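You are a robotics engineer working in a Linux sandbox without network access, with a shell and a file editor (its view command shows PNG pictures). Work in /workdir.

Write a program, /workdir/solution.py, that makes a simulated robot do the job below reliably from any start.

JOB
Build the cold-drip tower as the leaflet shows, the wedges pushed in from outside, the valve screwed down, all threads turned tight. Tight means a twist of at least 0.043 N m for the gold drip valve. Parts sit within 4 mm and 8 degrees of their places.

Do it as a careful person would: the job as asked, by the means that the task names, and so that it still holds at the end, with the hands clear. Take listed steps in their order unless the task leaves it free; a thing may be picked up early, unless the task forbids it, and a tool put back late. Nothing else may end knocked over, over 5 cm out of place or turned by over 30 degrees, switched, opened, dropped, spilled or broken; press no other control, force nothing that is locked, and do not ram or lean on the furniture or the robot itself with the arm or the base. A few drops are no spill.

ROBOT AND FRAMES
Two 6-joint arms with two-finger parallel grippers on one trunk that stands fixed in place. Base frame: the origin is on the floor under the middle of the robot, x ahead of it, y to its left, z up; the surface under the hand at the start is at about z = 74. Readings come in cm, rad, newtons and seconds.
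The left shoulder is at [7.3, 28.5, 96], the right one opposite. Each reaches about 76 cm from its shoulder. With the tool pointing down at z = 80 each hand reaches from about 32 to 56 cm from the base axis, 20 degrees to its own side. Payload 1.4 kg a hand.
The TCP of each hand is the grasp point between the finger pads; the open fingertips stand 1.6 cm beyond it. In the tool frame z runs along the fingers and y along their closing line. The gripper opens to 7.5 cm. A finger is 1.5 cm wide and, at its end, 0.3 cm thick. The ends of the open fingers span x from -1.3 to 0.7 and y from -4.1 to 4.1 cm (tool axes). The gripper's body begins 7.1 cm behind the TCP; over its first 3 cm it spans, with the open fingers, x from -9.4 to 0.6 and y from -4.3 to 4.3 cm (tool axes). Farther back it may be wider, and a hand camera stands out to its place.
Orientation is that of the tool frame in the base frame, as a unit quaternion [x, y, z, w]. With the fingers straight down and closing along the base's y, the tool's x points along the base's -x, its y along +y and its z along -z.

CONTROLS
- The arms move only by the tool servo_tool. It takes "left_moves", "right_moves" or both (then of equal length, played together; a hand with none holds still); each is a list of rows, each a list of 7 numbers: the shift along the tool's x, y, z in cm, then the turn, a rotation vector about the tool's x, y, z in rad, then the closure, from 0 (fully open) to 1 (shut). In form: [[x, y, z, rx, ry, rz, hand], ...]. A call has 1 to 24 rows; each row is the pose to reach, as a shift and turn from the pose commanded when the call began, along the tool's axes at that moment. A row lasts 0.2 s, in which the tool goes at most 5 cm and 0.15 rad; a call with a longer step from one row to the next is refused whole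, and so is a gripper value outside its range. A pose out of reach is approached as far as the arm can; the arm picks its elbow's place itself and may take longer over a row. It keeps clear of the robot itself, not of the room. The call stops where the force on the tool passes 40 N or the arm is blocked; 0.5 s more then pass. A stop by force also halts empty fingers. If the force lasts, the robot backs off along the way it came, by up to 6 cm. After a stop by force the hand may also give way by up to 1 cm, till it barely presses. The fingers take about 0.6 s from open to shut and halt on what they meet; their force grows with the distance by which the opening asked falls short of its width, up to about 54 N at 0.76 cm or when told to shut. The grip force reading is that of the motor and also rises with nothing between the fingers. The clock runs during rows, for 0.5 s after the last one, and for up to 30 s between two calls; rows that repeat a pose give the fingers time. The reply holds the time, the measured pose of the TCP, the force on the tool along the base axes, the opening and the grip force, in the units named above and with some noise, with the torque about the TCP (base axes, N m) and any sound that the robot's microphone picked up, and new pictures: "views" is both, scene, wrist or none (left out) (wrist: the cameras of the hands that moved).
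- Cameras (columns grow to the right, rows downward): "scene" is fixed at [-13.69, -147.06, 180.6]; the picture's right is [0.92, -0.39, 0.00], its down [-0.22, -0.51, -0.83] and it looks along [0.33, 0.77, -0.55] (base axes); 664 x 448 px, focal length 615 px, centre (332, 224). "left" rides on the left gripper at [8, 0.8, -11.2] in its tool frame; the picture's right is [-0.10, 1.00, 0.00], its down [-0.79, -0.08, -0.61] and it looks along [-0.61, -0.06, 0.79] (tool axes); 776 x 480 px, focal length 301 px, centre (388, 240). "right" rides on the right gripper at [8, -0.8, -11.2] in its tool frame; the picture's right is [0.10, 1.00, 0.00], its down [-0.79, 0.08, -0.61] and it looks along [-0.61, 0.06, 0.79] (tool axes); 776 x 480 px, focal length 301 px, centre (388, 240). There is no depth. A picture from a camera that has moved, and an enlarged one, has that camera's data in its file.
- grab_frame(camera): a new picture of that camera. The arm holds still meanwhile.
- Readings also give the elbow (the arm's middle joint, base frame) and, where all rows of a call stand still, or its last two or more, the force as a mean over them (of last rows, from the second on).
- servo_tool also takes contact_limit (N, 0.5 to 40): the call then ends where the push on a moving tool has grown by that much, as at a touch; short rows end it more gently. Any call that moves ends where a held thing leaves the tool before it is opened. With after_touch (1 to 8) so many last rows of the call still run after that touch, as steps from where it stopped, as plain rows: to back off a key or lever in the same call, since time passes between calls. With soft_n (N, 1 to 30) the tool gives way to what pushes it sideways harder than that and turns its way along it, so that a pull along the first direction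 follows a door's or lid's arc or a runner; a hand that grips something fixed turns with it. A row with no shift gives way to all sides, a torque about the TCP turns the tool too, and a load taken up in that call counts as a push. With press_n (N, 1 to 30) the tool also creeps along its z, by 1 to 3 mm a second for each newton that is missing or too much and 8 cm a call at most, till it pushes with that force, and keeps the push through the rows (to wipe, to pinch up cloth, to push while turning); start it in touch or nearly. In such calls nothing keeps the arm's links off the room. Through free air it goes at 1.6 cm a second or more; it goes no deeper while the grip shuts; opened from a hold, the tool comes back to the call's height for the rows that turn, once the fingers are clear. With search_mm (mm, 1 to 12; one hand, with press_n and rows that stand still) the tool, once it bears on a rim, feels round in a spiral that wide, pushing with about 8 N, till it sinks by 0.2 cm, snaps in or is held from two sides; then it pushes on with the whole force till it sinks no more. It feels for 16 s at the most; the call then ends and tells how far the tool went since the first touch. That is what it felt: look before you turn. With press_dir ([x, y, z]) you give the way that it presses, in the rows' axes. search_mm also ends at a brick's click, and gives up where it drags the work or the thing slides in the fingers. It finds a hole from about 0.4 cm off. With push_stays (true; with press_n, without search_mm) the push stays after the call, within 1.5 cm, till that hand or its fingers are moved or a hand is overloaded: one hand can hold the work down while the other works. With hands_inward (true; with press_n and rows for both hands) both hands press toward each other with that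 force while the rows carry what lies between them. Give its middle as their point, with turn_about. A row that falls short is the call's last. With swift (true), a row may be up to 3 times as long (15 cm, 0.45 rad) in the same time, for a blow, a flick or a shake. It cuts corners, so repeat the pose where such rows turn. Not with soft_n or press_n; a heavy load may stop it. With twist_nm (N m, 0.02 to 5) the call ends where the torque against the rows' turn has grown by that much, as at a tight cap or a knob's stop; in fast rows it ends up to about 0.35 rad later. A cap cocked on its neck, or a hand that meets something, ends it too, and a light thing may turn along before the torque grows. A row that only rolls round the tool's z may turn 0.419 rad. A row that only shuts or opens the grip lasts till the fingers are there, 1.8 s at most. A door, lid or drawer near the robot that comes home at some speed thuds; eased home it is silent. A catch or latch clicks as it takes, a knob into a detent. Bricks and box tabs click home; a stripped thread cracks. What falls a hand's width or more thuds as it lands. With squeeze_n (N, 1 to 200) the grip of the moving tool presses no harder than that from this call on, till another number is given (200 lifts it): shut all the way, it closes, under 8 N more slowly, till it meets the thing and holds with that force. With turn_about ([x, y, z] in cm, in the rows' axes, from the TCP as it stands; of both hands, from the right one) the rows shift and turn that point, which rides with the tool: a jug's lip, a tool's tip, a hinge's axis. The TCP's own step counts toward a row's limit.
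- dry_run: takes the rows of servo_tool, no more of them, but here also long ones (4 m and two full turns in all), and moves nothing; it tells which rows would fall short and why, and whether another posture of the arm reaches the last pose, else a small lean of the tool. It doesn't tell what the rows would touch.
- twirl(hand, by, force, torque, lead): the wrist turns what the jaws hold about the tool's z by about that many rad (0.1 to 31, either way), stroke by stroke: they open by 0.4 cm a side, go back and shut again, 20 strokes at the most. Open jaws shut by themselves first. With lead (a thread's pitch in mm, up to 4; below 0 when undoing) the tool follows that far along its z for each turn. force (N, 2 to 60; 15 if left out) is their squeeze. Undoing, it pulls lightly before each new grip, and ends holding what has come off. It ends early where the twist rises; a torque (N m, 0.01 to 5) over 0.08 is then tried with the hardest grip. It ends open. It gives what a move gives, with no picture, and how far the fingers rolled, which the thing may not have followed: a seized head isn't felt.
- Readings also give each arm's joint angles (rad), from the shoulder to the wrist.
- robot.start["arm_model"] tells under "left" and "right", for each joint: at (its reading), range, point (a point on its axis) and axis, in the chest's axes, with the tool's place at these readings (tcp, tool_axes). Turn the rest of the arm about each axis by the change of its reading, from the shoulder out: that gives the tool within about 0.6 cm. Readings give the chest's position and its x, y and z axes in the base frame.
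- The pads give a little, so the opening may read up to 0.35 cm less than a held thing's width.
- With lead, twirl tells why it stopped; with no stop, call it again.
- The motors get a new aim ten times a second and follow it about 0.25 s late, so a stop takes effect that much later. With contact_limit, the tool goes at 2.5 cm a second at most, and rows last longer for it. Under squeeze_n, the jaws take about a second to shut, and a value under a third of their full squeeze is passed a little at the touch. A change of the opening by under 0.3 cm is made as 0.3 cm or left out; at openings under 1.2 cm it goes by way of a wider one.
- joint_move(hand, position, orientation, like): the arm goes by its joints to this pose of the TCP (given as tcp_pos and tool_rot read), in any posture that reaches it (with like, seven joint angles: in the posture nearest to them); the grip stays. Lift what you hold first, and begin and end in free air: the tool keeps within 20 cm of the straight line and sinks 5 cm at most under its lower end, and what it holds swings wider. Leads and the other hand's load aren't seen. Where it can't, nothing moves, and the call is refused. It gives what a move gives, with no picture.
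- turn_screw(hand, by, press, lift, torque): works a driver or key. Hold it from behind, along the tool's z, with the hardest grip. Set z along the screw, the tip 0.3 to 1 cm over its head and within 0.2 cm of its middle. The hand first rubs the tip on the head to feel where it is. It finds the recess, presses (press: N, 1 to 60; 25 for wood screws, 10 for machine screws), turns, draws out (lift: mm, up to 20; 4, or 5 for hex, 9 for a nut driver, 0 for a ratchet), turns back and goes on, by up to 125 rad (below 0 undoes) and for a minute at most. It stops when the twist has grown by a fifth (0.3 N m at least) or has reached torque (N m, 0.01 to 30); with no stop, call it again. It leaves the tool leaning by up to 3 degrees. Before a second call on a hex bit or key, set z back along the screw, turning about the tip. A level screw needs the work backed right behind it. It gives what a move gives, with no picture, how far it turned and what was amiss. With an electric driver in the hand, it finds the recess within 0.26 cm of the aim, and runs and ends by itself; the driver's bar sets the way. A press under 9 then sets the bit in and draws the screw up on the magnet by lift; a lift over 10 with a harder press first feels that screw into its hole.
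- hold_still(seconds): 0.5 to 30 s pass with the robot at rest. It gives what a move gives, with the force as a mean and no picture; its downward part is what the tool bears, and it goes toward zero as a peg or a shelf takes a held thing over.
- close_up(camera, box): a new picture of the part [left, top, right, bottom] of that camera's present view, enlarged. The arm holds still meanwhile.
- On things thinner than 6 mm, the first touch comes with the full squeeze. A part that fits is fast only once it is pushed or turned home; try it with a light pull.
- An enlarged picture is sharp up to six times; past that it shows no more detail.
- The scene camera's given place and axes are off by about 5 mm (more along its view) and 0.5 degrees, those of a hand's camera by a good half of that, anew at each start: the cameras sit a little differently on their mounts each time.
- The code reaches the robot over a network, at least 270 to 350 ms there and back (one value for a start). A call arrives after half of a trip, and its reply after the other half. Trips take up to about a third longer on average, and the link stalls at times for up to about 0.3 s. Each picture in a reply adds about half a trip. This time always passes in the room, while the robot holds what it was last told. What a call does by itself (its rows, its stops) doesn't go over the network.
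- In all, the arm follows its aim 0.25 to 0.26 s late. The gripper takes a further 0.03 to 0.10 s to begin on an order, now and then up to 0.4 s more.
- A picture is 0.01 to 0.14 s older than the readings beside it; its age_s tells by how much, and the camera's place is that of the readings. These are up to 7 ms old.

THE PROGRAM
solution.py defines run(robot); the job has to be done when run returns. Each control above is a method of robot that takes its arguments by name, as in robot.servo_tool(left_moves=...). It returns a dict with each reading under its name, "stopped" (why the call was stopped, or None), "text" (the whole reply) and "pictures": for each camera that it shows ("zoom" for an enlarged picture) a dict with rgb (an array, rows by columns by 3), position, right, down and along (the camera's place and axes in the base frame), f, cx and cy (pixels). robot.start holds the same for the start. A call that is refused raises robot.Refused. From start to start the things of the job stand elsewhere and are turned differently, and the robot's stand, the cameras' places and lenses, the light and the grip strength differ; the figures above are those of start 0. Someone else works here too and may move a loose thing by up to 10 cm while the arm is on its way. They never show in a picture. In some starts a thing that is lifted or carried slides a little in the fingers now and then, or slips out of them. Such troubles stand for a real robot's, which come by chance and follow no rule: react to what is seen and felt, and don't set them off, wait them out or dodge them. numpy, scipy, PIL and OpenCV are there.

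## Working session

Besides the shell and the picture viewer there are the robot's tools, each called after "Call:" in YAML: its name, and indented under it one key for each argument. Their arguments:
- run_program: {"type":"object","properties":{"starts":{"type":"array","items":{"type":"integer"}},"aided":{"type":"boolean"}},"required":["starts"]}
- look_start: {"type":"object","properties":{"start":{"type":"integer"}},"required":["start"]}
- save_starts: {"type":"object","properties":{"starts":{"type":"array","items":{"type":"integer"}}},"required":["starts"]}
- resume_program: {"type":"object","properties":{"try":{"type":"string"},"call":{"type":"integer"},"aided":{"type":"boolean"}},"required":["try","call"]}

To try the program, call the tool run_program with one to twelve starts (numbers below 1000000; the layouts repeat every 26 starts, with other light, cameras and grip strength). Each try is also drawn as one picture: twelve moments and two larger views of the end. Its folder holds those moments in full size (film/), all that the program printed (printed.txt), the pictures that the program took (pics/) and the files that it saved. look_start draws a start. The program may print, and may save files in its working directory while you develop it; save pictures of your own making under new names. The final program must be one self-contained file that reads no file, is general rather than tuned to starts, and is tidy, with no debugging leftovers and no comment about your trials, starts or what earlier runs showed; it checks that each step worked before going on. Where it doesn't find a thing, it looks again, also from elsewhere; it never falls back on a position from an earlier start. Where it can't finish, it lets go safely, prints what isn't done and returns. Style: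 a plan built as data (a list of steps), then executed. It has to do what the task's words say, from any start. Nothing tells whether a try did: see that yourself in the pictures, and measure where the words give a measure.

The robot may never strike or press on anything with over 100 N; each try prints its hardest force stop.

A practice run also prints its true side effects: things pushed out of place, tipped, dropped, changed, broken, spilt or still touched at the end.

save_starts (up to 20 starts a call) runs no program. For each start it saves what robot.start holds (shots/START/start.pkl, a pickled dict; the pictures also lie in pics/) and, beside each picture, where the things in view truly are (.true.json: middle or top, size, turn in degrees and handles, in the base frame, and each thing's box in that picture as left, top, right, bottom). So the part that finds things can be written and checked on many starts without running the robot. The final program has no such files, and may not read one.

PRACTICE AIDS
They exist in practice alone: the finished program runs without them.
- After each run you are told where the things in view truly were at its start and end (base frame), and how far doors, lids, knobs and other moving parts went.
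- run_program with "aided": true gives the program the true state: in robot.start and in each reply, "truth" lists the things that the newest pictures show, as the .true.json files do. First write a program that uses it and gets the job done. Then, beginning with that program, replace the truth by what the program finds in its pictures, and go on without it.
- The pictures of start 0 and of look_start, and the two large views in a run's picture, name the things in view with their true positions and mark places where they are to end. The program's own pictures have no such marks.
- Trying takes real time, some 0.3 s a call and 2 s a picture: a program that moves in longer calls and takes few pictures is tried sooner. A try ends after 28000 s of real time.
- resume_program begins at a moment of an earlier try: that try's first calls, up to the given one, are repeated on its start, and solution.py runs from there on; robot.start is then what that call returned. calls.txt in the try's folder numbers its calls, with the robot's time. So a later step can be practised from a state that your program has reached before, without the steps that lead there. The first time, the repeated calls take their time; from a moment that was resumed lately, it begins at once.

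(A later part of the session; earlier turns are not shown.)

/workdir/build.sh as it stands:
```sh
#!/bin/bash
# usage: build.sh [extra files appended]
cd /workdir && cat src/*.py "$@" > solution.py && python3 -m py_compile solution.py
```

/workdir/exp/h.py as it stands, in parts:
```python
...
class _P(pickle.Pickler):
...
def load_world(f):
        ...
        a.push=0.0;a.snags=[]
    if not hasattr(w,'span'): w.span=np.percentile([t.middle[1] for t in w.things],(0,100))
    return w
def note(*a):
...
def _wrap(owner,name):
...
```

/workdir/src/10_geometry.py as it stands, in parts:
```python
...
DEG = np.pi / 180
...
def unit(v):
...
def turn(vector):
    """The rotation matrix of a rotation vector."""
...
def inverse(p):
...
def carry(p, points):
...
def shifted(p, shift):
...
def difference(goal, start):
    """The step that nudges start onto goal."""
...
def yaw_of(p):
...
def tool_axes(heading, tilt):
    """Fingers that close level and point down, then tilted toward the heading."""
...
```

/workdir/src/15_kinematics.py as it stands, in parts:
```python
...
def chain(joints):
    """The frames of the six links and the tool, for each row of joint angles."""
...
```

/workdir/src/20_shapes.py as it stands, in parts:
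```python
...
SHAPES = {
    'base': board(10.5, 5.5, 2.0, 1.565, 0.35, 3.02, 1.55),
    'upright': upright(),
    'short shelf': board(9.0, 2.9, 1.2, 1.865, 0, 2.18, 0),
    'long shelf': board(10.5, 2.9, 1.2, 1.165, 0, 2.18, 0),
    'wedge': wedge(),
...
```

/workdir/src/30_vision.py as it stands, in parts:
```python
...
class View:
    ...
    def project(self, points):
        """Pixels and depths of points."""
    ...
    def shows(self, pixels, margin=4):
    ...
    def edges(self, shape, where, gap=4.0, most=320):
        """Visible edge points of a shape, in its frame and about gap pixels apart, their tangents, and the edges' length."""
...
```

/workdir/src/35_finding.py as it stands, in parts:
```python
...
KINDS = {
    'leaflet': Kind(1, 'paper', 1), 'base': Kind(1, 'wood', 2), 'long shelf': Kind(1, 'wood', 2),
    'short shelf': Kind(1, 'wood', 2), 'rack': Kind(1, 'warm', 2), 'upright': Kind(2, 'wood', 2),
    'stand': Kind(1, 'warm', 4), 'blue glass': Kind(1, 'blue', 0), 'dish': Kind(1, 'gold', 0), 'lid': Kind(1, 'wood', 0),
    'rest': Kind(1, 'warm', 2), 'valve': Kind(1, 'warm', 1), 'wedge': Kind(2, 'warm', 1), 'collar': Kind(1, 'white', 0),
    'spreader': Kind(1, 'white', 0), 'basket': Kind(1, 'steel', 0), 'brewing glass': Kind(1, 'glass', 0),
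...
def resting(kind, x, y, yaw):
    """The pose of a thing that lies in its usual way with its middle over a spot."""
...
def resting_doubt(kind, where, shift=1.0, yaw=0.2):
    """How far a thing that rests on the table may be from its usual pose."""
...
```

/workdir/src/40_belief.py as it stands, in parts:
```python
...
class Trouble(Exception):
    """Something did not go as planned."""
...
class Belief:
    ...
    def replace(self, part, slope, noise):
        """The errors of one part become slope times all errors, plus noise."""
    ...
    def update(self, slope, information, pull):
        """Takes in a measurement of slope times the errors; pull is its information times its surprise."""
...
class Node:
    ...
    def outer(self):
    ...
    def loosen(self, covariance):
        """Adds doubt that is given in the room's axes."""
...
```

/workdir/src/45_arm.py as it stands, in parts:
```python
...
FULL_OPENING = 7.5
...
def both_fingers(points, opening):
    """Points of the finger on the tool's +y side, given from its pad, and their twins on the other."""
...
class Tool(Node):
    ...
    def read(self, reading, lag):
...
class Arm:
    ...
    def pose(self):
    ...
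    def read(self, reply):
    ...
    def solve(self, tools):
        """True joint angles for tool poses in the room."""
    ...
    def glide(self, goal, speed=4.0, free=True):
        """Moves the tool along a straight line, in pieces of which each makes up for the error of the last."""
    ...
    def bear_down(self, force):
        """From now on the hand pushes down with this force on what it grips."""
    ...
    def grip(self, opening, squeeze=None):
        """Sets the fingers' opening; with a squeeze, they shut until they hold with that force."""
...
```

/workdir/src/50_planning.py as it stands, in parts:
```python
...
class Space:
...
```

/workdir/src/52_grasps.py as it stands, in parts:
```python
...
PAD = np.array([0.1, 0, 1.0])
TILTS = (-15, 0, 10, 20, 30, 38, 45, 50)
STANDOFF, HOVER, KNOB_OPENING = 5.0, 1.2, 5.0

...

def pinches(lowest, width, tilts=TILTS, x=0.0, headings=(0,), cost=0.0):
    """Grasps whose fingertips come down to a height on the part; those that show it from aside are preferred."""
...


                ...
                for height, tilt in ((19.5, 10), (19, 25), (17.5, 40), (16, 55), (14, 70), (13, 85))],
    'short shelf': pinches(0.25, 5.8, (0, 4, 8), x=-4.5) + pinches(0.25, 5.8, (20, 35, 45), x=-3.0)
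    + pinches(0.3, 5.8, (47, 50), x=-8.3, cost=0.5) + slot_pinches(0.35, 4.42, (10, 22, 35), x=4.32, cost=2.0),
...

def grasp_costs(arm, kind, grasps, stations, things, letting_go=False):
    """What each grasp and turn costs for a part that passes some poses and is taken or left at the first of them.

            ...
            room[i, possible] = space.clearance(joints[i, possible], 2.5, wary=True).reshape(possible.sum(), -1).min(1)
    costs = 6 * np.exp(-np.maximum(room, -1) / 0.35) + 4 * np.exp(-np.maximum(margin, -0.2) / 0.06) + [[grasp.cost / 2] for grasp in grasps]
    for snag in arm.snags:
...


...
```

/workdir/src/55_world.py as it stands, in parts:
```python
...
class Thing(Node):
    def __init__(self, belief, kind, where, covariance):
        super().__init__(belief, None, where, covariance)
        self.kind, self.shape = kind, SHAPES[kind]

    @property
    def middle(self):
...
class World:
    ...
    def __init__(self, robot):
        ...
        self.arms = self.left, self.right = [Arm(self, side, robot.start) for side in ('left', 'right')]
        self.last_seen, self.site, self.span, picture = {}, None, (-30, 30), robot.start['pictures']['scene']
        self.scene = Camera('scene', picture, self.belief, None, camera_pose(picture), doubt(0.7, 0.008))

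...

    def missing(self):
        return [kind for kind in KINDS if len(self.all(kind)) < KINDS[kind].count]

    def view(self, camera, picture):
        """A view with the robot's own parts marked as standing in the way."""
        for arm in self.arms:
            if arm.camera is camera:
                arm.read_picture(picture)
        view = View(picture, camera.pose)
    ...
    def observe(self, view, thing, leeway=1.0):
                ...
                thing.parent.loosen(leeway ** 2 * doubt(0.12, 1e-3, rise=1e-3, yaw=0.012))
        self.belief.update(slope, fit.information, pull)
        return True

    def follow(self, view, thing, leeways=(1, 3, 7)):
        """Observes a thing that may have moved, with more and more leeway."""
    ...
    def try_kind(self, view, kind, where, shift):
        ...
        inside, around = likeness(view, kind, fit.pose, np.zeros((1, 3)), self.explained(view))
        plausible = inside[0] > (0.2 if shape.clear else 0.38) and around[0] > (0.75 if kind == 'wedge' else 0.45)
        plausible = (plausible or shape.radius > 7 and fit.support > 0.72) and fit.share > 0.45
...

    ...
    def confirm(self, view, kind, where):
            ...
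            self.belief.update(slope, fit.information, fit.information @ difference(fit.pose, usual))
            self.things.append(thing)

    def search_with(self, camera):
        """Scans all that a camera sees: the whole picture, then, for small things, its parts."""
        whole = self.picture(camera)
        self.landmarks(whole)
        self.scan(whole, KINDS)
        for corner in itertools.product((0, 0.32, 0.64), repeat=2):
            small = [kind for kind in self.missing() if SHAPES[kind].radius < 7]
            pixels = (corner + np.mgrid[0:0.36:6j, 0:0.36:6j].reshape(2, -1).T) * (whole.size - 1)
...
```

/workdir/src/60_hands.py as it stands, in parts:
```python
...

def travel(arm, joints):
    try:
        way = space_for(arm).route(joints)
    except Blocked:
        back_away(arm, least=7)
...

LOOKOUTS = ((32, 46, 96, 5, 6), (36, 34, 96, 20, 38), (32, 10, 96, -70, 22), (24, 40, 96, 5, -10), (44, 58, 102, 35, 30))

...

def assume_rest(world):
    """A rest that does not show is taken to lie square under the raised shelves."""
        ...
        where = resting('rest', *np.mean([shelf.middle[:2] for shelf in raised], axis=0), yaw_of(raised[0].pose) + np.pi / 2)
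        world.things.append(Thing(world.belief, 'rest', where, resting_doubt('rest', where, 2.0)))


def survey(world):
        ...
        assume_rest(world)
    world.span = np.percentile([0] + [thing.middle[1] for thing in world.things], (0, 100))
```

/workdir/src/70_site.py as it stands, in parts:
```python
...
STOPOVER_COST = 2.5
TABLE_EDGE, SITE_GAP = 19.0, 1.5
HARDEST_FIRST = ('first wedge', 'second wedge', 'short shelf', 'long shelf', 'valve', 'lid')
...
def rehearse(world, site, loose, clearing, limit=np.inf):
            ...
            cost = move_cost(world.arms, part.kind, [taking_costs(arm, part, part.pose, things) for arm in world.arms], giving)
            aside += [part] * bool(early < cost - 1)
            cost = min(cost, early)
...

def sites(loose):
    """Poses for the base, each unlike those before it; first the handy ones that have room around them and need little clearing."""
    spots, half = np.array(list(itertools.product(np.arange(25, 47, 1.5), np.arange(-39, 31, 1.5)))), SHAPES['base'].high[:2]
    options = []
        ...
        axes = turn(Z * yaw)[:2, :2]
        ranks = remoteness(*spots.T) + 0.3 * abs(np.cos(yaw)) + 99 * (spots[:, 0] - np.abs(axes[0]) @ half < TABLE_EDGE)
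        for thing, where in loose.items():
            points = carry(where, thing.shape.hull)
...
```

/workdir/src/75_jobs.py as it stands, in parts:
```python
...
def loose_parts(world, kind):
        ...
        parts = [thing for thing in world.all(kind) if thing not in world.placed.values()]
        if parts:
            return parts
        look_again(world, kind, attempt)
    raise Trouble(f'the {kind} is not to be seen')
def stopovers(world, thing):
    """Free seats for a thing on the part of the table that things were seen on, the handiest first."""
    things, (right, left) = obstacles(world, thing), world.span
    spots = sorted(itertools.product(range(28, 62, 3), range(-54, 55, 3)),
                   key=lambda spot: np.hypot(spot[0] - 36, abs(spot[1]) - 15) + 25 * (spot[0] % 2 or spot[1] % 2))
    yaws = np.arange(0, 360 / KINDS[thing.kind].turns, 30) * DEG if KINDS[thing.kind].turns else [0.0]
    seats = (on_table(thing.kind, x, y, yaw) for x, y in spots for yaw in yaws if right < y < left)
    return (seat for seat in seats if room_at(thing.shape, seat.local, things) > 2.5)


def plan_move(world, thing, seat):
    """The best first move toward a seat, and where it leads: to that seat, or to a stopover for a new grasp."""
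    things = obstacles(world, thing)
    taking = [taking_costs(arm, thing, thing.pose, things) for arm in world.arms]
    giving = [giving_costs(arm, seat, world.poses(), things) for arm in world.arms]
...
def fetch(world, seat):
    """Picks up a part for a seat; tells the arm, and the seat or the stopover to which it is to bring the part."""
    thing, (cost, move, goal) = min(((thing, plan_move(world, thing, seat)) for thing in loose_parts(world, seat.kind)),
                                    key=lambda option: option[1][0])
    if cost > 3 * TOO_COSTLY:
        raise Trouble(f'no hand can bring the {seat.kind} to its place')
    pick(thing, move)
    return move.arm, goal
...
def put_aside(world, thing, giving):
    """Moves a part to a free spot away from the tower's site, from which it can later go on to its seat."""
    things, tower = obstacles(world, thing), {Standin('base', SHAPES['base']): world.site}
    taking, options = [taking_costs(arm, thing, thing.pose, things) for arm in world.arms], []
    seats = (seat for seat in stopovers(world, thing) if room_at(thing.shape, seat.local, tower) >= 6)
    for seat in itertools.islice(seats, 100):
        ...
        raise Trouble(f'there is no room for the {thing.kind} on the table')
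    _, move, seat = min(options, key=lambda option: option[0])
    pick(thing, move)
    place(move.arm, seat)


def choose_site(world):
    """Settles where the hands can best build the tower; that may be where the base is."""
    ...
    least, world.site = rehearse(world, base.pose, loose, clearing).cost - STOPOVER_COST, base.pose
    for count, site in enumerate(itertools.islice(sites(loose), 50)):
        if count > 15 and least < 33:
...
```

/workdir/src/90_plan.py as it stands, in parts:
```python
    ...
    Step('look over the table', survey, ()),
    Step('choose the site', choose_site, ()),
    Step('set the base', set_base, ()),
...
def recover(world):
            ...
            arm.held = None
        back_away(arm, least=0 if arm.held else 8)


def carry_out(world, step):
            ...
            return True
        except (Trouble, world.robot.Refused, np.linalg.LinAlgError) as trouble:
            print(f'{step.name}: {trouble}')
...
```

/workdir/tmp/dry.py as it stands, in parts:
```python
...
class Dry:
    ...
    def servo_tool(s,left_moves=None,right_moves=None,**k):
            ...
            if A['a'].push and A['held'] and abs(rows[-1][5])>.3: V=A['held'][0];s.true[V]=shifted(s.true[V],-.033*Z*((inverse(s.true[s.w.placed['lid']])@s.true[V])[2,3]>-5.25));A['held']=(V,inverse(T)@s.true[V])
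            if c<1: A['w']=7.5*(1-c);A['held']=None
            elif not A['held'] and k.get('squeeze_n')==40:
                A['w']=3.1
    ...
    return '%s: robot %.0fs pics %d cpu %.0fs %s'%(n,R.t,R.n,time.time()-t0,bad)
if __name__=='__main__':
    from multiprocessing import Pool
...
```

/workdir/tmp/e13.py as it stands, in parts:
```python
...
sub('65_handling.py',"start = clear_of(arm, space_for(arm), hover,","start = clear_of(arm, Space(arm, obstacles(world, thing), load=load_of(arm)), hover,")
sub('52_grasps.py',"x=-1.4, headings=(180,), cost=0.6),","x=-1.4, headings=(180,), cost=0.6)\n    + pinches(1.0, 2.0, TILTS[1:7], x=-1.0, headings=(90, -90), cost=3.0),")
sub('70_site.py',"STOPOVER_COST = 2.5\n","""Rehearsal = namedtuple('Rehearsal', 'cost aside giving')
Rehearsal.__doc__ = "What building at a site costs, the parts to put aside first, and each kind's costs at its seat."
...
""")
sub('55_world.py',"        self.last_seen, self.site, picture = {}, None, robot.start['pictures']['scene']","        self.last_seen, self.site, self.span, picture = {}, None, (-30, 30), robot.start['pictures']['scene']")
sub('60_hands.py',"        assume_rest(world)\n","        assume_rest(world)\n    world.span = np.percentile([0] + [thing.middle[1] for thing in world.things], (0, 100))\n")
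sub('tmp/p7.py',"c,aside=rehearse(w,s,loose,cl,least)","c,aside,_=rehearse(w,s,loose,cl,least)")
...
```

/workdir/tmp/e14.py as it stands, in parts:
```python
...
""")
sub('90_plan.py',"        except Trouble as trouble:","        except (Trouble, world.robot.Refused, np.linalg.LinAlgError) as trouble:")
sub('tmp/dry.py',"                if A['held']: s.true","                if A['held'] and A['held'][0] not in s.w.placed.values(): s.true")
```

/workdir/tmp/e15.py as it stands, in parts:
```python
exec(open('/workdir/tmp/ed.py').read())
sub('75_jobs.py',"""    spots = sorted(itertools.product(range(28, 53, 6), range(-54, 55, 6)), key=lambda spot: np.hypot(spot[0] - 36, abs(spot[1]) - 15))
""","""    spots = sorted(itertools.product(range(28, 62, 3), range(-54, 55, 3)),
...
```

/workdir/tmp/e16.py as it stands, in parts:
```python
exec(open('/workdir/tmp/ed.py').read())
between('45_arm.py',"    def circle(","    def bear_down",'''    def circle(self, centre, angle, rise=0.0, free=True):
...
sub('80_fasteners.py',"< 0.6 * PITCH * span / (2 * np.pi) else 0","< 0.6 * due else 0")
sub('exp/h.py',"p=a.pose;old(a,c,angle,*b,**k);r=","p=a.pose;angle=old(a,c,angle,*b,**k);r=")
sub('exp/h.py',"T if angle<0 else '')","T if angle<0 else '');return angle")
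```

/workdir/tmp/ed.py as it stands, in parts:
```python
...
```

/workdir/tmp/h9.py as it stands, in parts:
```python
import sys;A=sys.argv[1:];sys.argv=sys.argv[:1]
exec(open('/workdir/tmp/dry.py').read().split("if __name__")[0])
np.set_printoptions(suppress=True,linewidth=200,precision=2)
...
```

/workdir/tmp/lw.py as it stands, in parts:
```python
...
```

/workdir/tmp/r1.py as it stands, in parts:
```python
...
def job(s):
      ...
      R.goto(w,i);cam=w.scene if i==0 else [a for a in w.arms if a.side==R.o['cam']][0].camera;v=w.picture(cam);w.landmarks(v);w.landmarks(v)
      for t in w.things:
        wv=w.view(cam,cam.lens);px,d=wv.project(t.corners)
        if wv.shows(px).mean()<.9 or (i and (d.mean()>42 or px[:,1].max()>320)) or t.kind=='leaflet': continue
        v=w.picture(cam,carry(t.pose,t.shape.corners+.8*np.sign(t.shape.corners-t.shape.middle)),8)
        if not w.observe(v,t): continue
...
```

View /workdir/tmp/v.png

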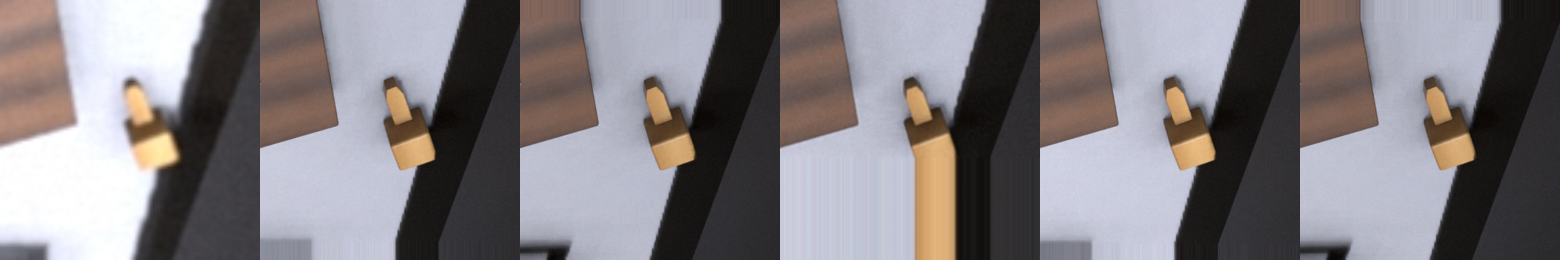

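```bash
cd /workdir && cp -r src tmp/src_032 && python3 - <<'E'
exec(open('/workdir/tmp/ed.py').read())
W='55_world.py'
sub(W,"""        self.kind, self.shape = kind, SHAPES[kind]

""","""        self.kind, self.shape, self.first_ray, self.certain = kind, SHAPES[kind], None, False

    def shows_anew(self, view):
        \"\"\"Whether a view could make the thing certain, by showing it from another side than it was found from.\"\"\"
        return not self.certain and unit(self.middle - view.camera[:3, 3]) @ self.first_ray < 0.97

""")
sub(W,"self.last_seen, self.site, self.span, picture = {}, None, (-30, 30), robot","self.last_seen, self.site, self.area, picture = {}, None, None, robot")
sub(W,"""    def missing(self):
        return [kind for kind in KINDS if len(self.all(kind)) < KINDS[kind].count]
""","""    def missing(self):
        \"\"\"The kinds of which not all are known for certain.\"\"\"
        return [kind for kind in KINDS if sum(thing.certain for thing in self.all(kind)) < KINDS[kind].count]

    def within(self, points, beyond=0.0):
        \"\"\"Whether points lie over the part of the table that things were seen on.\"\"\"
        return (np.abs(points[..., :2] - self.area.mean(0)) < np.ptp(self.area, axis=0) / 2 + beyond).all((-1, -2))
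""")
sub(W,"""        self.belief.update(slope, fit.information, pull)
        return True
""","""        self.belief.update(slope, fit.information, pull)
        thing.certain = thing.certain or fit.share > 0.4 and thing.shows_anew(view)
        return True
""")
sub(W,"""around[0] > (0.75 if kind == 'wedge' else 0.45)""","""around[0] > (0.75 if kind == 'wedge' and fit.support < 0.67 else 0.45)""")
sub(W,"""            self.things.append(thing)

    def search_with""","""            thing.first_ray = unit(thing.middle - view.camera[:3, 3])
            self.things.append(thing)

    def second_looks(self, view):
        \"\"\"Looks closely at the uncertain things that a view shows from a new side, and drops those that others make needless.\"\"\"
        for thing in self.things:
            if thing.shows_anew(view) and view.shows(view.project(thing.corners)[0]).mean() > 0.45:
                self.follow(self.picture(view.source, thing.surroundings(), 6.0), thing, (1, 2))
        self.things = [thing for thing in self.things if thing.certain or thing.kind in self.missing()]

    def search_with""")
sub(W,"""        self.landmarks(whole)
        self.scan(whole, KINDS)
""","""        self.landmarks(whole)
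        self.second_looks(whole)
        self.scan(whole, KINDS)
""")
H='60_hands.py'
sub(H,"""def travel(arm, joints):
    try:""","""def travel(arm, joints):
    if np.isnan(joints).any():
        raise Trouble(f'the {arm.side} arm cannot reach there')
    try:""")
sub(H,"(44, 58, 102, 35, 30))","(44, 58, 102, 35, 30),\n            (30, 30, 98, -95, 5), (48, 14, 100, -15, 15))")
sub(H,"""def assume_rest(world):""","""def find_lost(world):
    \"\"\"Looks for whatever has left its place, so that nothing is set down on it.\"\"\"
    for kind, attempt in itertools.product(list(world.last_seen), range(2)):
        if len(world.all(kind)) < KINDS[kind].count:
            look_again(world, kind, attempt)


def assume_rest(world):""")
sub(H,"""resting_doubt('rest', where, 2.0)))
""","""resting_doubt('rest', where, 2.0)))
        world.things[-1].certain = True
""")
sub(H,"""    world.span = np.percentile([0] + [thing.middle[1] for thing in world.things], (0, 100))
""","""    found = [carry(thing.pose, thing.shape.hull)[:, :2] for thing in world.things if thing.certain and thing.kind != 'leaflet']
    if len(found) < 8:
        raise Trouble('too few of the parts are to be seen')
    world.area = np.percentile(np.vstack(found), (0, 100), axis=0)
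""")
G='52_grasps.py'
sub(G,"TILTS = (-15, 0, 10, 20, 30, 38, 45, 50)\n","TILTS, BACK_TILTS = (-15, 0, 10, 20, 30, 38, 45, 50), (-42, -28)\n")
sub(G,"def pinches(lowest, width, tilts=TILTS,","def pinches(lowest, width, tilts=BACK_TILTS + TILTS,")
sub(G,"pinches(0.25, 5.8, (0, 4, 8), x=-4.5)","pinches(0.25, 5.8, (0, 4, 8), x=-4.5)")
S='70_site.py'
sub(S,"TABLE_EDGE, SITE_GAP = 19.0, 1.5","NEAREST_X, SITE_GAP = 19.0, 1.5")
sub(S,"aside += [part] * bool(early < cost - 1)","aside += [part] * bool(early < min(cost, 30) - 1)")
sub(S,"def sites(loose):","def sites(world, loose):")
sub(S,"""        ranks = remoteness(*spots.T) + 0.3 * abs(np.cos(yaw)) + 99 * (spots[:, 0] - np.abs(axes[0]) @ half < TABLE_EDGE)
""","""        corners = spots[:, None] + SHAPES['base'].corners[:, :2] @ axes.T
        ranks = remoteness(*spots.T) + 0.3 * abs(np.cos(yaw)) + 99 * ~(world.within(corners, 0.7) & (corners[..., 0].min(1) > NEAREST_X))
""")
sub(S,"np.arange(25, 47, 1.5)","np.arange(25, 53, 1.5)")
J='75_jobs.py'
sub(J,"""        if parts:
            return parts
""","""        if parts:
            return [thing for thing in parts if thing.certain] or parts[-KINDS[kind].count:]
""")
sub(J,"""    things, (right, left) = obstacles(world, thing), world.span
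""","""    things = obstacles(world, thing)
""")
sub(J,"""for x, y in spots for yaw in yaws if right < y < left)
    return (seat for seat in seats if room_at(thing.shape, seat.local, things) > 2.5)
""","""for x, y in spots for yaw in yaws)
    return (seat for seat in seats if world.within(carry(seat.local, thing.shape.corners), -1.0)
            and room_at(thing.shape, seat.local, things) > 2.5)
""")
sub(J,"""    thing, (cost, move, goal) = min(((thing, plan_move(world, thing, seat)) for thing in loose_parts(world, seat.kind)),
                                    key=lambda option: option[1][0])
""","""    thing, (cost, move, goal) = min(((thing, plan_move(world, thing, seat)) for thing in loose_parts(world, seat.kind)),
                                    key=lambda option: option[1][0])
    if cost > OUT_OF_REACH and draw_in(world, thing, obstacles(world, thing)):
        cost, move, goal = plan_move(world, thing, seat)
""")
sub(J,"""    things, tower = obstacles(world, thing), {Standin('base', SHAPES['base']): world.site}
""","""    things, tower = obstacles(world, thing), {Standin('base', SHAPES['base']): world.site}
    draw_in(world, thing, things)
""")
sub(J,"""    _, move, seat = min(options, key=lambda option: option[0])
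""","""    _, move, seat = min(options, key=lambda option: option[0])
    if move.cost > 3 * TOO_COSTLY:
        raise Trouble(f'no hand can put the {thing.kind} aside')
""")
sub(J,"sites(loose), 50)","sites(world, loose), 50)")
sub(J,"""def choose_site(world):""","""def gather(world):
    \"\"\"Draws in the parts that lie too far out, or too close to the robot, to be taken.\"\"\"
    for thing in list(world.things):
        draw_in(world, thing, {})


def choose_site(world):""")
P='90_plan.py'
sub(P,"""    Step('choose the site',""","""    Step('draw in what is out of reach', gather, ()),
    Step('choose the site',""")
sub(P,"""        back_away(arm, least=0 if arm.held else 8)
""","""        back_away(arm, least=0 if arm.held else 8)
    find_lost(world)
""")
sub(P,"np.linalg.LinAlgError) as trouble","ValueError, IndexError) as trouble")
open('src/72_dragging.py','w').write('''

# ---------------------------------------------------------------- drawing in what cannot be taken

OUT_OF_REACH, DRAG_PUSH = 10.0, 4.0
TIP = both_fingers([(0.65, 0.276, 1.6), (-0.42, 0.276, 1.6)], 0.0)
TOUCH_POINTS = {'wedge': (0.9, 0, 0.7), 'lid': (0, 0, 1.75), 'collar': (0, 0, 1.3), 'spreader': (0, 0, 2.0), 'dish': (0, 0, 0.4)}


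def least_taking_cost(world, thing, where, things):
    return min(taking_costs(arm, thing, where, things).min() for arm in world.arms)


def touches(point):
    """Tool poses that bring the end of the shut fingers down on a point."""
    angles = itertools.product(range(0, 360, 15), (0, 15, 30, 40, 50, 55, 60), range(0, 360, 45))
    axes = np.array([tool_axes(heading * DEG, tilt * DEG) @ turn(Z * roll * DEG) for heading, tilt, roll in angles])
    corners = TIP @ axes.swapaxes(1, 2)
    ends = np.column_stack([corners[..., :2].mean(1), corners[..., 2].min(1)])
    return np.array([pose(point - end, rotation) for end, rotation in zip(ends, axes)])


def free_shifts(world, thing):
    """Straight ways along the table that are free for a thing."""
    things, start = obstacles(world, thing), thing.pose
    least = min(room_at(thing.shape, start, things) - 0.1, 1.0)
    for angle in np.arange(24) * 15 * DEG:
        for distance in np.arange(1, 11):
            shift = distance * turn(Z * angle) @ X
            if room_at(thing.shape, shifted(start, shift), things) < least or not world.within(thing.corners + shift, 1.0):
                break
            if distance in (4, 7, 10):
                yield shift


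def plan_drag(world, thing):
    """The cost, the arm, the tool's pose and the shift of the best way to drag a thing to where it can be taken."""
    things, tools, options = obstacles(world, thing), touches(carry(thing.pose, TOUCH_POINTS[thing.kind]) + 0.2 * Z), []
    shifts = [(least_taking_cost(world, thing, shifted(thing.pose, 0.7 * shift), {}) + np.linalg.norm(shift) / 10
               + least_taking_cost(world, thing, shifted(thing.pose, shift), things), shift) for shift in free_shifts(world, thing)]
    for (cost, shift), arm in itertools.product(sorted(shifts, key=lambda option: option[0])[:4], world.arms):
        joints = arm.solve(np.stack([tools, backed(tools, STANDOFF), pose(shift / 2) @ tools, pose(shift) @ tools], 1))
        margin = arm.margin(joints).min(1)
        usable = np.flatnonzero(margin > 0.02)
        if len(usable):
            room = Space(arm, things, 0.0).clearance(joints[usable], 2.5, wary=True).reshape(len(usable), -1).min(1)
            if not thing.shape.round:
                room = np.minimum(room, Space(arm, {thing: thing.pose}, 0.0).clearance(joints[usable, 0]))
            costs = cost + strain_of(room, margin[usable]) + np.abs(tools[usable, 2, 2] + 0.85) / 2
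            options.append((costs.min(), arm, tools[usable[costs.argmin()]], shift))
    return min(options, key=lambda option: option[0], default=(np.inf,) * 4)


def drag(thing, arm, tool, shift):
    """Presses the shut fingers' end on a thing and pulls it along the table."""
    reach_for(arm, thing, Grasp(inverse(thing.pose) @ tool, 0.0, 0.0), 0.0)
    start = arm.pose
    try:
        arm.bear_down(DRAG_PUSH)
        arm.glide(shifted(arm.pose, shift), 2.0, free=False)
    finally:
        arm.bear_down(0.0)
    thing.local = shifted(thing.local, difference(arm.pose, start)[:3] * (1, 1, 0))
    thing.loosen(resting_doubt(thing.kind, thing.pose, 1.2, 0.5))
    arm.glide(shifted(arm.pose, 2.5 * Z), 3.0, free=False)
    back_away(arm, least=7)
    arm.grip(FULL_OPENING)
    sight(arm.world, arm.camera, thing)


def draw_in(world, thing, things):
    """Drags a low part until a hand can take it from among some things; tells whether it was dragged."""
    drags = 0
    while drags < 3 and thing.kind in TOUCH_POINTS and least_taking_cost(world, thing, thing.pose, things) > OUT_OF_REACH:
        cost, *way = plan_drag(world, thing)
        if cost > 4 * TOO_COSTLY:
            break
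        drag(thing, *way)
        drags += 1
    return drags > 0
''')
sub(G,"""    costs = 6 * np.exp(-np.maximum(room, -1) / 0.35) + 4 * np.exp(-np.maximum(margin, -0.2) / 0.06) + [[""","""    costs = strain_of(room, margin) + [[""")
sub(G,"""def grasp_costs(""",'''def strain_of(room, margin):
    """What it costs to work with so little room about the hand and so little margin in the joints."""
    return 6 * np.exp(-np.maximum(room, -1) / 0.35) + 4 * np.exp(-np.maximum(margin, -0.2) / 0.06)


def grasp_costs(''')
import re
h=open('exp/h.py').read()
h=h.replace("    if not hasattr(w,'span'): w.span=np.percentile([t.middle[1] for t in w.things],(0,100))\n","""    for t in w.things:
        if not hasattr(t,'certain'): t.certain=True
    if getattr(w,'area',None) is None and len(w.things)>8: w.area=np.percentile(np.vstack([carry(t.pose,t.shape.hull)[:,:2] for t in w.things if t.kind!='leaflet']),(0,100),axis=0)
""")
open('exp/h.py','w').write(h)
E
grep -n "TILTS" src/*.py | cut -c1-170; sed -n 70,200p exp/h.py | cut -c1-260; grep -n "span" tmp/*.py | cut -c1-80 | head
```

```text
src/52_grasps.py:8:TILTS, BACK_TILTS = (-15, 0, 10, 20, 30, 38, 45, 50), (-42, -28)
src/52_grasps.py:17:def pinches(lowest, width, tilts=BACK_TILTS + TILTS, x=0.0, headings=(0,), cost=0.0):
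src/52_grasps.py:29:    'base': slot_pinches(0.7, 2.63, TILTS[1:7], x=9.19),
src/52_grasps.py:34:    'long shelf': pinches(0.25, 5.8, TILTS[:7]) + pinches(0.25, 5.8, TILTS[1:7], x=-3.5, cost=0.3)
src/52_grasps.py:36:    'wedge': pinches(0.3, 1.6, x=-1.0) + pinches(0.7, 1.6, TILTS[1:7], x=-1.4, headings=(180,), cost=0.6)
src/52_grasps.py:37:    + pinches(1.0, 2.0, TILTS[1:7], x=-1.0, headings=(90, -90), cost=3.0),
src/52_grasps.py:41:    'brewing glass': pinches(3.4, 5.6, TILTS + (60,)),
src/52_grasps.py:42:    'basket': pinches(3.9, 5.6, TILTS + (60,)),
src/52_grasps.py:44:    'blue glass': pinches(4.2, 5.6, TILTS + (60,)),
src/52_grasps.py:48:CLAMPS = pinches(0.95, 3.2, TILTS[1:] + (60,), x=-0.4, headings=(90, -90))
        for a in w.arms: a.read(robot.start)
        PLAN=[s for s in PLAN if s.name not in w.dev_done]
        World.__new__=lambda cls,*a:w;World.__init__=lambda *a:None
    try: _run(robot)
    except Exception:
        note(traceback.format_exc());print("EXC")
@_wrap(None,'steer')
def _(old,arm,frame,goal,look,tol,tries,free=True):
    def look2():
        look();e=difference(goal(),frame.pose);r=_S.get('reply') or {}
        note('  steer',arm.side[0],getattr(frame,'kind','tool'),'z%.2f'%(frame.pose[2,3]-74),np.round(e[:3]*10,1),np.round(e[3:]*1000).astype(int),'x%.1f'%np.abs(tol@e).max(),'F',r.get(arm.side+'_force'),'w',arm.opening,_S.pop('seen',''))
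    return old(arm,frame,goal,look2,tol,tries,free)
@_wrap(World,'observe')
def _(old,w,view,thing,*a,**k):
    r=old(w,view,thing,*a,**k);_S['seen']=(_S.get('seen','')+' %s:%s%s'%(view.source.name[0],thing.kind[:3],'-' if r is None else '%d%s'%(_S['fit'].support*100,'' if r else '!')))[-70:];return r
@_wrap(None,'pick')
def _(old,thing,move):
    note('PICK',thing.kind,move.arm.side,'cost',move.cost,'tilt %.0f'%(np.arccos(-move.grasp.tool[2,2])/DEG),thing.middle);old(thing,move);note('  held',difference(thing.local,inverse(move.grasp.tool))*[10,10,10,1e3,1e3,1e3],'w',move.arm.opening)
@_wrap(Seating,'approach')
def _(old,s):
    note('PLACE',s.seat.name);old(s);note('  cams',[c.pose[:3,3].round().tolist() for c in s.cameras])
@_wrap(Seating,'check')
def _(old,s,short):
    try: old(s,short)
    finally: note('  check',np.round(difference(s.goal(0),s.thing.pose)*[10,10,10,1e3,1e3,1e3],1),_S.pop('seen','')[-30:])
@_wrap(Seating,'drop_through')
def _(old,s,gate,*a):
    r=old(s,gate,*a);note('  DROP',s.seat.kind,r,'gate',gate,'out',s.out(),np.round(difference(s.goal(s.out()),s.thing.pose)[:2]*10,1),_S.pop('seen','')[-40:]);return r
@_wrap(Arm,'circle')
def _(old,a,c,angle,*b,**k):
    p=a.pose;angle=old(a,c,angle,*b,**k);r=_S['reply'];w=a.world;e=difference(a.pose,about(c,Z*angle)@p)
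    T={t['name'].split()[-1]:(t['yaw'],t['centre'][2]) for t in _S.get('T',[]) if t['name'] in('gold drip valve','tall blue water glass','round walnut lid')}
    note('  circle %.0f'%(angle/DEG),(e[:3]*10).round(1),(e[3:]*1000).round(),'F',r[a.side+'_force'],r[a.side+'_torque'],'w',a.opening,'out %.3f'%((inverse(w.placed['lid'].pose)@w.placed['valve'].pose)[2,3]+5.18),T if angle<0 else '');return angle
tmp/e13.py:15:    things, (right, left) = obstacles(world, thing), world.span
tmp/e13.py:48:sub('55_world.py',"        self.last_seen, self.site, picture = {}
tmp/e13.py:49:sub('60_hands.py',"        assume_rest(world)\n","        assume_r
tmp/e13.py:51:sub('exp/h.py',"    return w\ndef note","    if not hasattr(w,'spa
tmp/e16.py:11:sub('80_fasteners.py',"            arm.circle(knob, -span, free=Fa
tmp/e16.py:12:sub('80_fasteners.py',"arm.circle(knob, span, rise=0.5)","arm.circ
tmp/e16.py:15:sub('80_fasteners.py',"< 0.6 * PITCH * span / (2 * np.pi) else 0",
tmp/e4.py:61:            span = (np.cumprod(fine[first:first + 13]).sum() - 1) *
tmp/e4.py:62:            options.append((span - 1.5 * tilt + 20 * min(arm.margin
tmp/e4.py:74:    arm, grasp, span = best_stroke(world, valve)
```

```bash
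cd /workdir && cat >> exp/h.py <<'E'
@_wrap(None,'drag')
def _(old,thing,arm,tool,shift):
    note('DRAG',thing.kind,arm.side,thing.middle,'tool z',tool[:3,2],'shift',shift);old(thing,arm,tool,shift);note('  dragged to',thing.middle,yaw_of(thing.pose)/DEG)
@_wrap(World,'search_with')
def _(old,w,camera):
    old(w,camera);note('  searched',camera.name,camera.pose[:3,3].round(),'missing',w.missing(),'unsure',[(t.kind,t.middle[:2].round().tolist()) for t in w.things if not t.certain] if len(w.missing())<7 else '')
E
./build.sh >/dev/null; cat > tmp/q5.py <<'E'
exec(open('/workdir/tmp/lw.py').read())
import time
for n in (11,9,14,19,6,8):
    w=load_world('tmp/W/%d.pkl'%n)
    if n==9:
        u=resting('wedge',17.9,9.6,-69*DEG);t=Thing(w.belief,'wedge',u,resting_doubt('wedge',u,.1,.02));t.certain=True;w.things.append(t);w.area[0,0]=16.6
    print(n,w.area.round(1).tolist(),[np.round(space_for(a).clearance(lookout(a,*s))[0],1).item() for s in LOOKOUTS[-2:] for a in w.arms],[np.round(a.margin(lookout(a,*s)[None])[0],2).item() for s in LOOKOUTS[-2:] for a in w.arms])
    for t in w.things:
        if t.kind in GRASPS:
            c=least_taking_cost(w,t,t.pose,{});c2=least_taking_cost(w,t,t.pose,obstacles(w,t))
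            if c2>4:
                print('  ',t.kind,t.middle.round(1),'cost %.1f %.1f'%(c,c2))
                if t.kind in TOUCH_POINTS:
                    t0=time.time();r=plan_drag(w,t);print('     ',round(r[0],1),r[1].side,r[2][:3,2].round(2),r[3].round(1),'%.1fs'%(time.time()-t0))
E
python3 tmp/q5.py
```

```text
11 [[27.6, -55.5], [82.9, 34.9]] [3.0, 3.0, 3.0, 3.0] [0.21, 0.16, 0.12, 0.02]
   lid [ 80.1 -28.4  74.9] cost 216.6 216.6
      9.4 right [ 0.84 -0.22 -0.5 ] [-10.   0.   0.] 0.4s
9 [[16.6, -52.9], [58.4, 41.7]] [3.0, 3.0, 3.0, 3.0] [0.2, 0.17, 0.19, 0.07]
   valve [ 22.6 -43.5  74.8] cost 0.3 6.2
   wedge [17.9  9.6 74.9] cost 93.5 93.5
      6.2 right [-0.56  0.32 -0.77] [4.9 4.9 0. ] 5.2s
14 [[24.1, -44.6], [77.3, 40.7]] [3.0, 3.0, 3.0, 3.0] [0.16, 0.22, -0.01, 0.2]
   collar [ 74.9 -27.5  75. ] cost 0.8 7.3
      3.0 right [ 0.66  0.38 -0.64] [-4.  0.  0.] 0.7s
19 [[18.9, -61.2], [66.3, 40.5]] [3.0, 3.0, 3.0, 3.0] [0.22, 0.19, 0.2, 0.15]
6 [[30.7, -47.0], [71.9, 53.2]] [3.0, 3.0, 3.0, 3.0] [0.21, 0.24, 0.15, 0.22]
8 [[30.4, -52.0], [77.2, 44.1]] [3.0, 3.0, 3.0, nan] [0.17, 0.12, 0.11, -1.0]
```

```bash
cd /workdir && python3 - <<'E'
exec(open('/workdir/tmp/ed.py').read())
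sub('60_hands.py',"(48, 14, 100, -15, 15))","(44, 14, 98, -20, 22))")
s=open('tmp/dry.py').read()
s=s.replace("            if c<1: A['w']=7.5*(1-c);A['held']=None\n","""            if A['a'].push and not A['held']:
                t=min(s.true,key=lambda t:np.linalg.norm(carry(s.true[t],t.shape.middle)-(A.get('T',T))[:3,3]));s.true[t]=shifted(s.true[t],(T-A['T'])[:3,3]*(1,1,0))
            A['T']=T
            if c<1 or not A['held'] and 'squeeze_n' not in k: A['w']=7.5*(1-c);A['held']=None
""")
open('tmp/dry.py','w').write(s)
E
./build.sh >/dev/null; python3 tmp/dry.py 11 8 6 14 2>&1 | tail; grep -h "DRAG\|dragged\|TROUBLE" tmp/dry{11,8,6,14}.txt | head -20; grep -h -m3 "PICK\|check" tmp/dry8.txt
```

```text
lid: the lid is not to be seen
lid: the lid is not to be seen
lid: the lid is not to be seen
lid: the lid is not to be seen
lid: the lid is not to be seen
carafe: there is no clear way for the right arm
carafe: there is no clear way for the right arm
carafe: there is no clear way for the right arm
carafe: there is no clear way for the right arm
carafe: there is no clear way for the right arm
   0    0.0 DRAG lid right [ 80.12 -28.43  74.87] tool z [ 0.84 -0.22 -0.5 ] shift [-10.   0.   0.]
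  11   21.9 TROUBLE the lid is not where it was
 820 1513.2 TROUBLE the lid is not to be seen
 885 1764.9 TROUBLE the lid is not to be seen
 950 2016.5 TROUBLE the lid is not to be seen
1015 2268.0 TROUBLE the lid is not to be seen
1080 2519.2 TROUBLE the lid is not to be seen
 298  491.7 TROUBLE the fingers missed the short shelf
 206  345.9 TROUBLE there is no clear way for the right arm
 208  351.2 TROUBLE there is no clear way for the right arm
 209  353.6 TROUBLE there is no clear way for the right arm
 211  358.9 TROUBLE there is no clear way for the right arm
 212  361.6 TROUBLE there is no clear way for the right arm
 214  366.9 TROUBLE there is no clear way for the right arm
 214  366.9 TROUBLE there is no clear way for the right arm
 215  369.7 TROUBLE there is no clear way for the right arm
 215  369.7 TROUBLE there is no clear way for the right arm
 215  369.7 TROUBLE there is no clear way for the right arm
   0    0.0 PICK wedge right cost 1.34 tilt 30 [43.24  5.42 74.89]
  28   47.8   check [ 2.   0.5 -0.3  0.  -8.3  1.9]  r:wed90
  28   47.8 PICK dish right cost 0.56 tilt 30 [36.43 -5.22 74.75]
```

```bash
cd /workdir && head -14 tmp/dry11.txt | cut -c1-170; for n in 8 6 14; do echo == $n; grep -B6 -m1 "TROUBLE" tmp/dry$n.txt | cut -c1-190; tail -1 tmp/dry$n.txt; done; grep "PICK\|PLACE" tmp/dry14.txt | cut -c1-120 | head -20
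```

```text
   0    0.0 STEP draw in what is out of reach
   0    0.0 DRAG lid right [ 80.12 -28.43  74.87] tool z [ 0.84 -0.22 -0.5 ] shift [-10.   0.   0.]
   7   15.3   steer r tool z5.34 [4.4 2.4 1.5] [2 6 2] x0.9 F [0, 0, 0] w 0.0  r:lid90 r:lid90
   9   18.8   steer r tool z4.02 [0.1 0.2 0.7] [ 0  0 -1] x0.3 F [0, 0, 0] w 0.0  r:lid90
  11   21.9 TROUBLE the lid is not where it was
  36  118.0 SNAP draw in what is out of reach cpu 1
  36  118.0 STEP choose the site
  36  118.0 SNAP choose the site cpu 24
  36  118.0 STEP set the base
  36  118.0 PICK wedge right cost 1.08 tilt 30 [30.58 -7.18 74.88]
  45  138.6   steer r tool z6.78 [-0.1  0.3 -0.4] [1 0 3] x0.1 F [0, 0, 0] w 3.1  r:lid- r:sho90 r:res90 r:lon90 r:wed90 r:wed90
  47  141.9   steer r tool z4.33 [ 0.4 -0.7 -0.1] [-1  0 -2] x0.3 F [0, 0, 0] w 3.1  r:wed90
  49  145.0   steer r tool z2.42 [ 0.1  0.1 -0.1] [0 0 0] x0.1 F [0, 0, 0] w 3.1  r:wed90
  52  150.5   held [ 0.1  -0.12 -0.08  0.07 -0.56  0.57] w 1.5
== 8
 284  463.7 SNAP collar cpu 64
 284  463.7 STEP short shelf
 284  463.7 PICK short shelf left cost 0.93 tilt 20 [36.37 30.34 75.68]
 292  480.9   steer l tool z7.76 [-0.4  0.2 -0.6] [0 1 0] x0.1 F [0, 0, 0] w 7.3 :bas90 l:res90 l:lon90 l:dis90 l:upr90 l:rac90 l:upr90 l:sho90 l:sho90
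 294  484.2   steer l tool z5.09 [-0.4  0.1 -0.1] [1 1 0] x0.2 F [0, 0, 0] w 7.3  l:sho90
 296  487.3   steer l tool z3.02 [-0.2  0.1 -0. ] [1 1 0] x0.1 F [0, 0, 0] w 7.3  l:sho90
 298  491.7 TROUBLE the fingers missed the short shelf
1038 1767.2 SNAP see to the second wedge cpu 86
== 6
 190  312.0 PICK carafe right cost 2.16 tilt 20 [ 38.19 -22.02  77.1 ]
 197  326.0   steer r tool z8.73 [-0.4  0.1 -0.1] [-2  1  2] x0.1 F [0, 0, 0] w 6.5 :sta90 r:bas90 r:wed90 r:spr90 r:col90 r:val90 r:lid90 r:car90 r:car90
 199  329.3   steer r tool z6.12 [-0.4  0.3 -0.2] [-1  1  2] x0.2 F [0, 0, 0] w 6.5  r:car90
 201  332.4   steer r tool z4.05 [-0.3  0.1 -0.2] [0 1 1] x0.2 F [0, 0, 0] w 6.5  r:car90
 204  337.9   held [ 0.51 -0.19 -0.03  0.3   0.72 -1.  ] w 4.9
 204  337.9 PLACE carafe
 206  345.9 TROUBLE there is no clear way for the right arm
 215  369.7 SNAP carafe cpu 163
== 14
 988 1686.7 SNAP see to the second wedge cpu 146
   0 1767.2 PICK lid right cost 0.36 tilt 30 [42.07 -7.46 74.87]
  14   25.6 PLACE the table
  29   49.6 PICK base left cost 0.5 tilt 30 [55.45  6.32 74.99]
  43   75.7 PLACE the table
  57   97.0 PICK upright left cost 0.55 tilt 25 [55.01 25.81 86.32]
  72  123.6 PLACE first upright
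  99  161.8 PICK upright left cost 0.62 tilt 40 [56.99 34.62 86.33]
 113  187.4 PLACE second upright
 142  235.2 PICK dish right cost 2.01 tilt 15 [35.65  1.48 74.74]
 161  276.4 PLACE dish
 187  319.4 PICK carafe right cost 2.24 tilt 10 [ 52.7  -28.33  77.1 ]
 202  348.6 PLACE carafe
 231  393.8 PICK collar right cost 2.91 tilt 50 [ 74.88 -27.56  74.95]
 247  425.1 PLACE collar
 274  464.4 PICK short shelf right cost 1.03 tilt 45 [28.77 30.74 75.79]
 292  503.5 PLACE the table
 309  536.0 PICK short shelf right cost 3.83 tilt 4 [ 36.79 -32.89  74.62]
 323  559.5 PLACE short shelf
 395  636.8 PICK brewing glass right cost 2.38 tilt 60 [ 63.92 -23.46  76.65]
 409  664.0 PLACE brewing glass
```

```bash
cd /workdir && cat > tmp/q6.py <<'E'
import sys;sys.argv=['x']
src=open('/workdir/tmp/dry.py').read().split("if __name__")[0];exec(src)
np.set_printoptions(suppress=True,linewidth=200,precision=2)
class Stop(BaseException):pass
@_wrap(None,'sight')
def _(old,w,cam,t):
    try: old(w,cam,t)
    except Trouble:
        v=w.picture(cam,t.surroundings());v.solids=[];P,T,L=v.edges(t.shape,t.pose);print('sight',t.middle,w.robot.true[t][:3,3],cam.pose[:3,3],len(P),L,v.mask.mean(),v.focal,v.project(t.corners)[0].round().tolist());cv2.imwrite('tmp/v.png',v.mask*255);raise Stop
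@_wrap(Space,'route')
def _(old,s,goal):
    try: return old(s,goal)
    except Blocked:
        a=s.arm;w=a.world;e=np.array([a.joints,goal]);print('route',e,'room',s.clearance(e),'h',s.height(e),'m',a.margin(e),'other',w.other(a).joints,w.other(a).pose[:3,3],'site',w.site[:2,3],yaw_of(w.site)/DEG,'goal',(a.tool.outer@chain(goal)[0,6])[:3,2:].T,'now',a.pose[:3,2:].T)
        _P(open('tmp/blocked.pkl','wb')).dump((w,a.side,goal)) if not setattr(w,'robot',None) else 0;raise Stop
for n in (11,6):
    try: dry(n)
    except Stop: pass
E
python3 tmp/q6.py; sed -n '/def edges/,/^$/p' src/30_vision.py
```

```text
sight [ 80.12 -28.46  74.87] [ 80.12 -28.43  74.  ] [ 71.14 -17.75  81.57] 360 28.8 0.11808419243986254 530.149090909091 [[362.0, 358.0], [409.0, 381.0], [319.0, 219.0], [382.0, 245.0], [454.0, 246.0], [497.0, 262.0], [446.0, 102.0], [502.0, 118.0]]
route [[ 0.29  0.32  0.6  -1.08 -0.31 -1.05]
 [ 0.92  1.02 -0.65 -0.65 -0.16 -0.55]] room [3.  1.1] h [3.04 4.72] m [0.85 0.22] other [ 1.1  -0.3   0.45 -0.45  0.    0.  ] [16.16 49.83 99.35] site [40. 12.] 110.0 goal [[ 0.31  0.12 -0.94]
 [39.52 11.98 82.81]] now [[  0.24  -0.24  -0.94]
 [ 38.1  -21.86  81.08]]
    def edges(self, shape, where, gap=4.0, most=320):
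        """Visible edge points of a shape, in its frame and about gap pixels apart, their tangents, and the edges' length."""
        eye = carry(inverse(where), self.camera[:3, 3])
        points, tangents = map(np.vstack, zip((shape.points, shape.tangents), shape.outline(eye)))
        shown = np.flatnonzero(self.shows(self.project(carry(where, points))[0]))
        apart = shape.SPACING * self.focal / np.linalg.norm(eye - shape.middle)
        stride = max(1, int(gap / apart), len(shown) // (2 * most))
        points, tangents = points[shown[::stride]], tangents[shown[::stride]]
        keep = ~shape.hides(points, eye) & (np.abs((unit(points - eye) * tangents).sum(1)) < 0.96)
        outer = carry(where, points)
        rays = unit(outer - self.camera[:3, 3])
        for other, there in self.solids:
            offset = carry(there, other.middle) - self.camera[:3, 3]
            near = keep & (offset @ offset - (rays @ offset) ** 2 < other.radius ** 2)
            if near.any():
                back = inverse(there)
                keep[near] = ~other.hides(carry(back, outer[near]), carry(back, self.camera[:3, 3]))
        offsets = self.balls[:, :3] - self.camera[:3, 3]
        along = rays @ offsets.T
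        within = self.balls[:, 3] ** 2 - (offsets ** 2).sum(1) + along ** 2
        length = np.linalg.norm(outer - self.camera[:3, 3], axis=1)[:, None]
        keep &= ~((within > 0) & (along > 0) & (along - np.sqrt(np.abs(within)) < length)).any(1)
        return points[keep], tangents[keep], keep.sum() * stride * shape.SPACING
Traceback (most recent call last):
  File "/workdir/tmp/q6.py", line 12, in _
    try: return old(s,goal)
                ~~~^^^^^^^^
  File "/workdir/src/50_planning.py", line 90, in route
    raise Blocked(f'there is no clear way for the {self.arm.side} arm')
Blocked: there is no clear way for the right arm

During handling of the above exception, another exception occurred:

Traceback (most recent call last):
  File "/workdir/src/90_plan.py", line 43, in carry_out
    step.action(world, *step.arguments)
    ~~~~~~~~~~~^^^^^^^^^^^^^^^^^^^^^^^^
  File "/workdir/src/75_jobs.py", line 80, in fit_part
    bring(world, SEATS[name])
    ~~~~~^^^^^^^^^^^^^^^^^^^^
  File "/workdir/src/75_jobs.py", line 71, in bring
    place(arm, goal)
    ~~~~~^^^^^^^^^^^
  File "/workdir/src/65_handling.py", line 354, in place
    seating.approach()
    ~~~~~~~~~~~~~~~~^^
  File "<string>", line 31, in <lambda>
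  File "<string>", line 90, in _
  File "/workdir/src/65_handling.py", line 257, in approach
    travel(arm, arm.solve(start))
    ~~~~~~^^^^^^^^^^^^^^^^^^^^^^^
  File "/workdir/src/60_hands.py", line 16, in travel
    way = space_for(arm).route(joints)
  File "<string>", line 31, in <lambda>
  File "/workdir/tmp/q6.py", line 15, in _
    _P(open('tmp/blocked.pkl','wb')).dump((w,a.side,goal)) if not setattr(w,'robot',None) else 0;raise Stop
                                                                                                 ^^^^^^^^^^
Stop

During handling of the above exception, another exception occurred:

Traceback (most recent call last):
  File "/workdir/tmp/q6.py", line 17, in <module>
    try: dry(n)
         ~~~^^^
  File "<string>", line 67, in dry
  File "<string>", line 31, in <lambda>
  File "<string>", line 61, in _
  File "/workdir/src/90_plan.py", line 45, in carry_out
    except (Trouble, world.robot.Refused, ValueError, IndexError) as trouble:
                     ^^^^^^^^^^^^^^^^^^^
AttributeError: 'NoneType' object has no attribute 'Refused'
```

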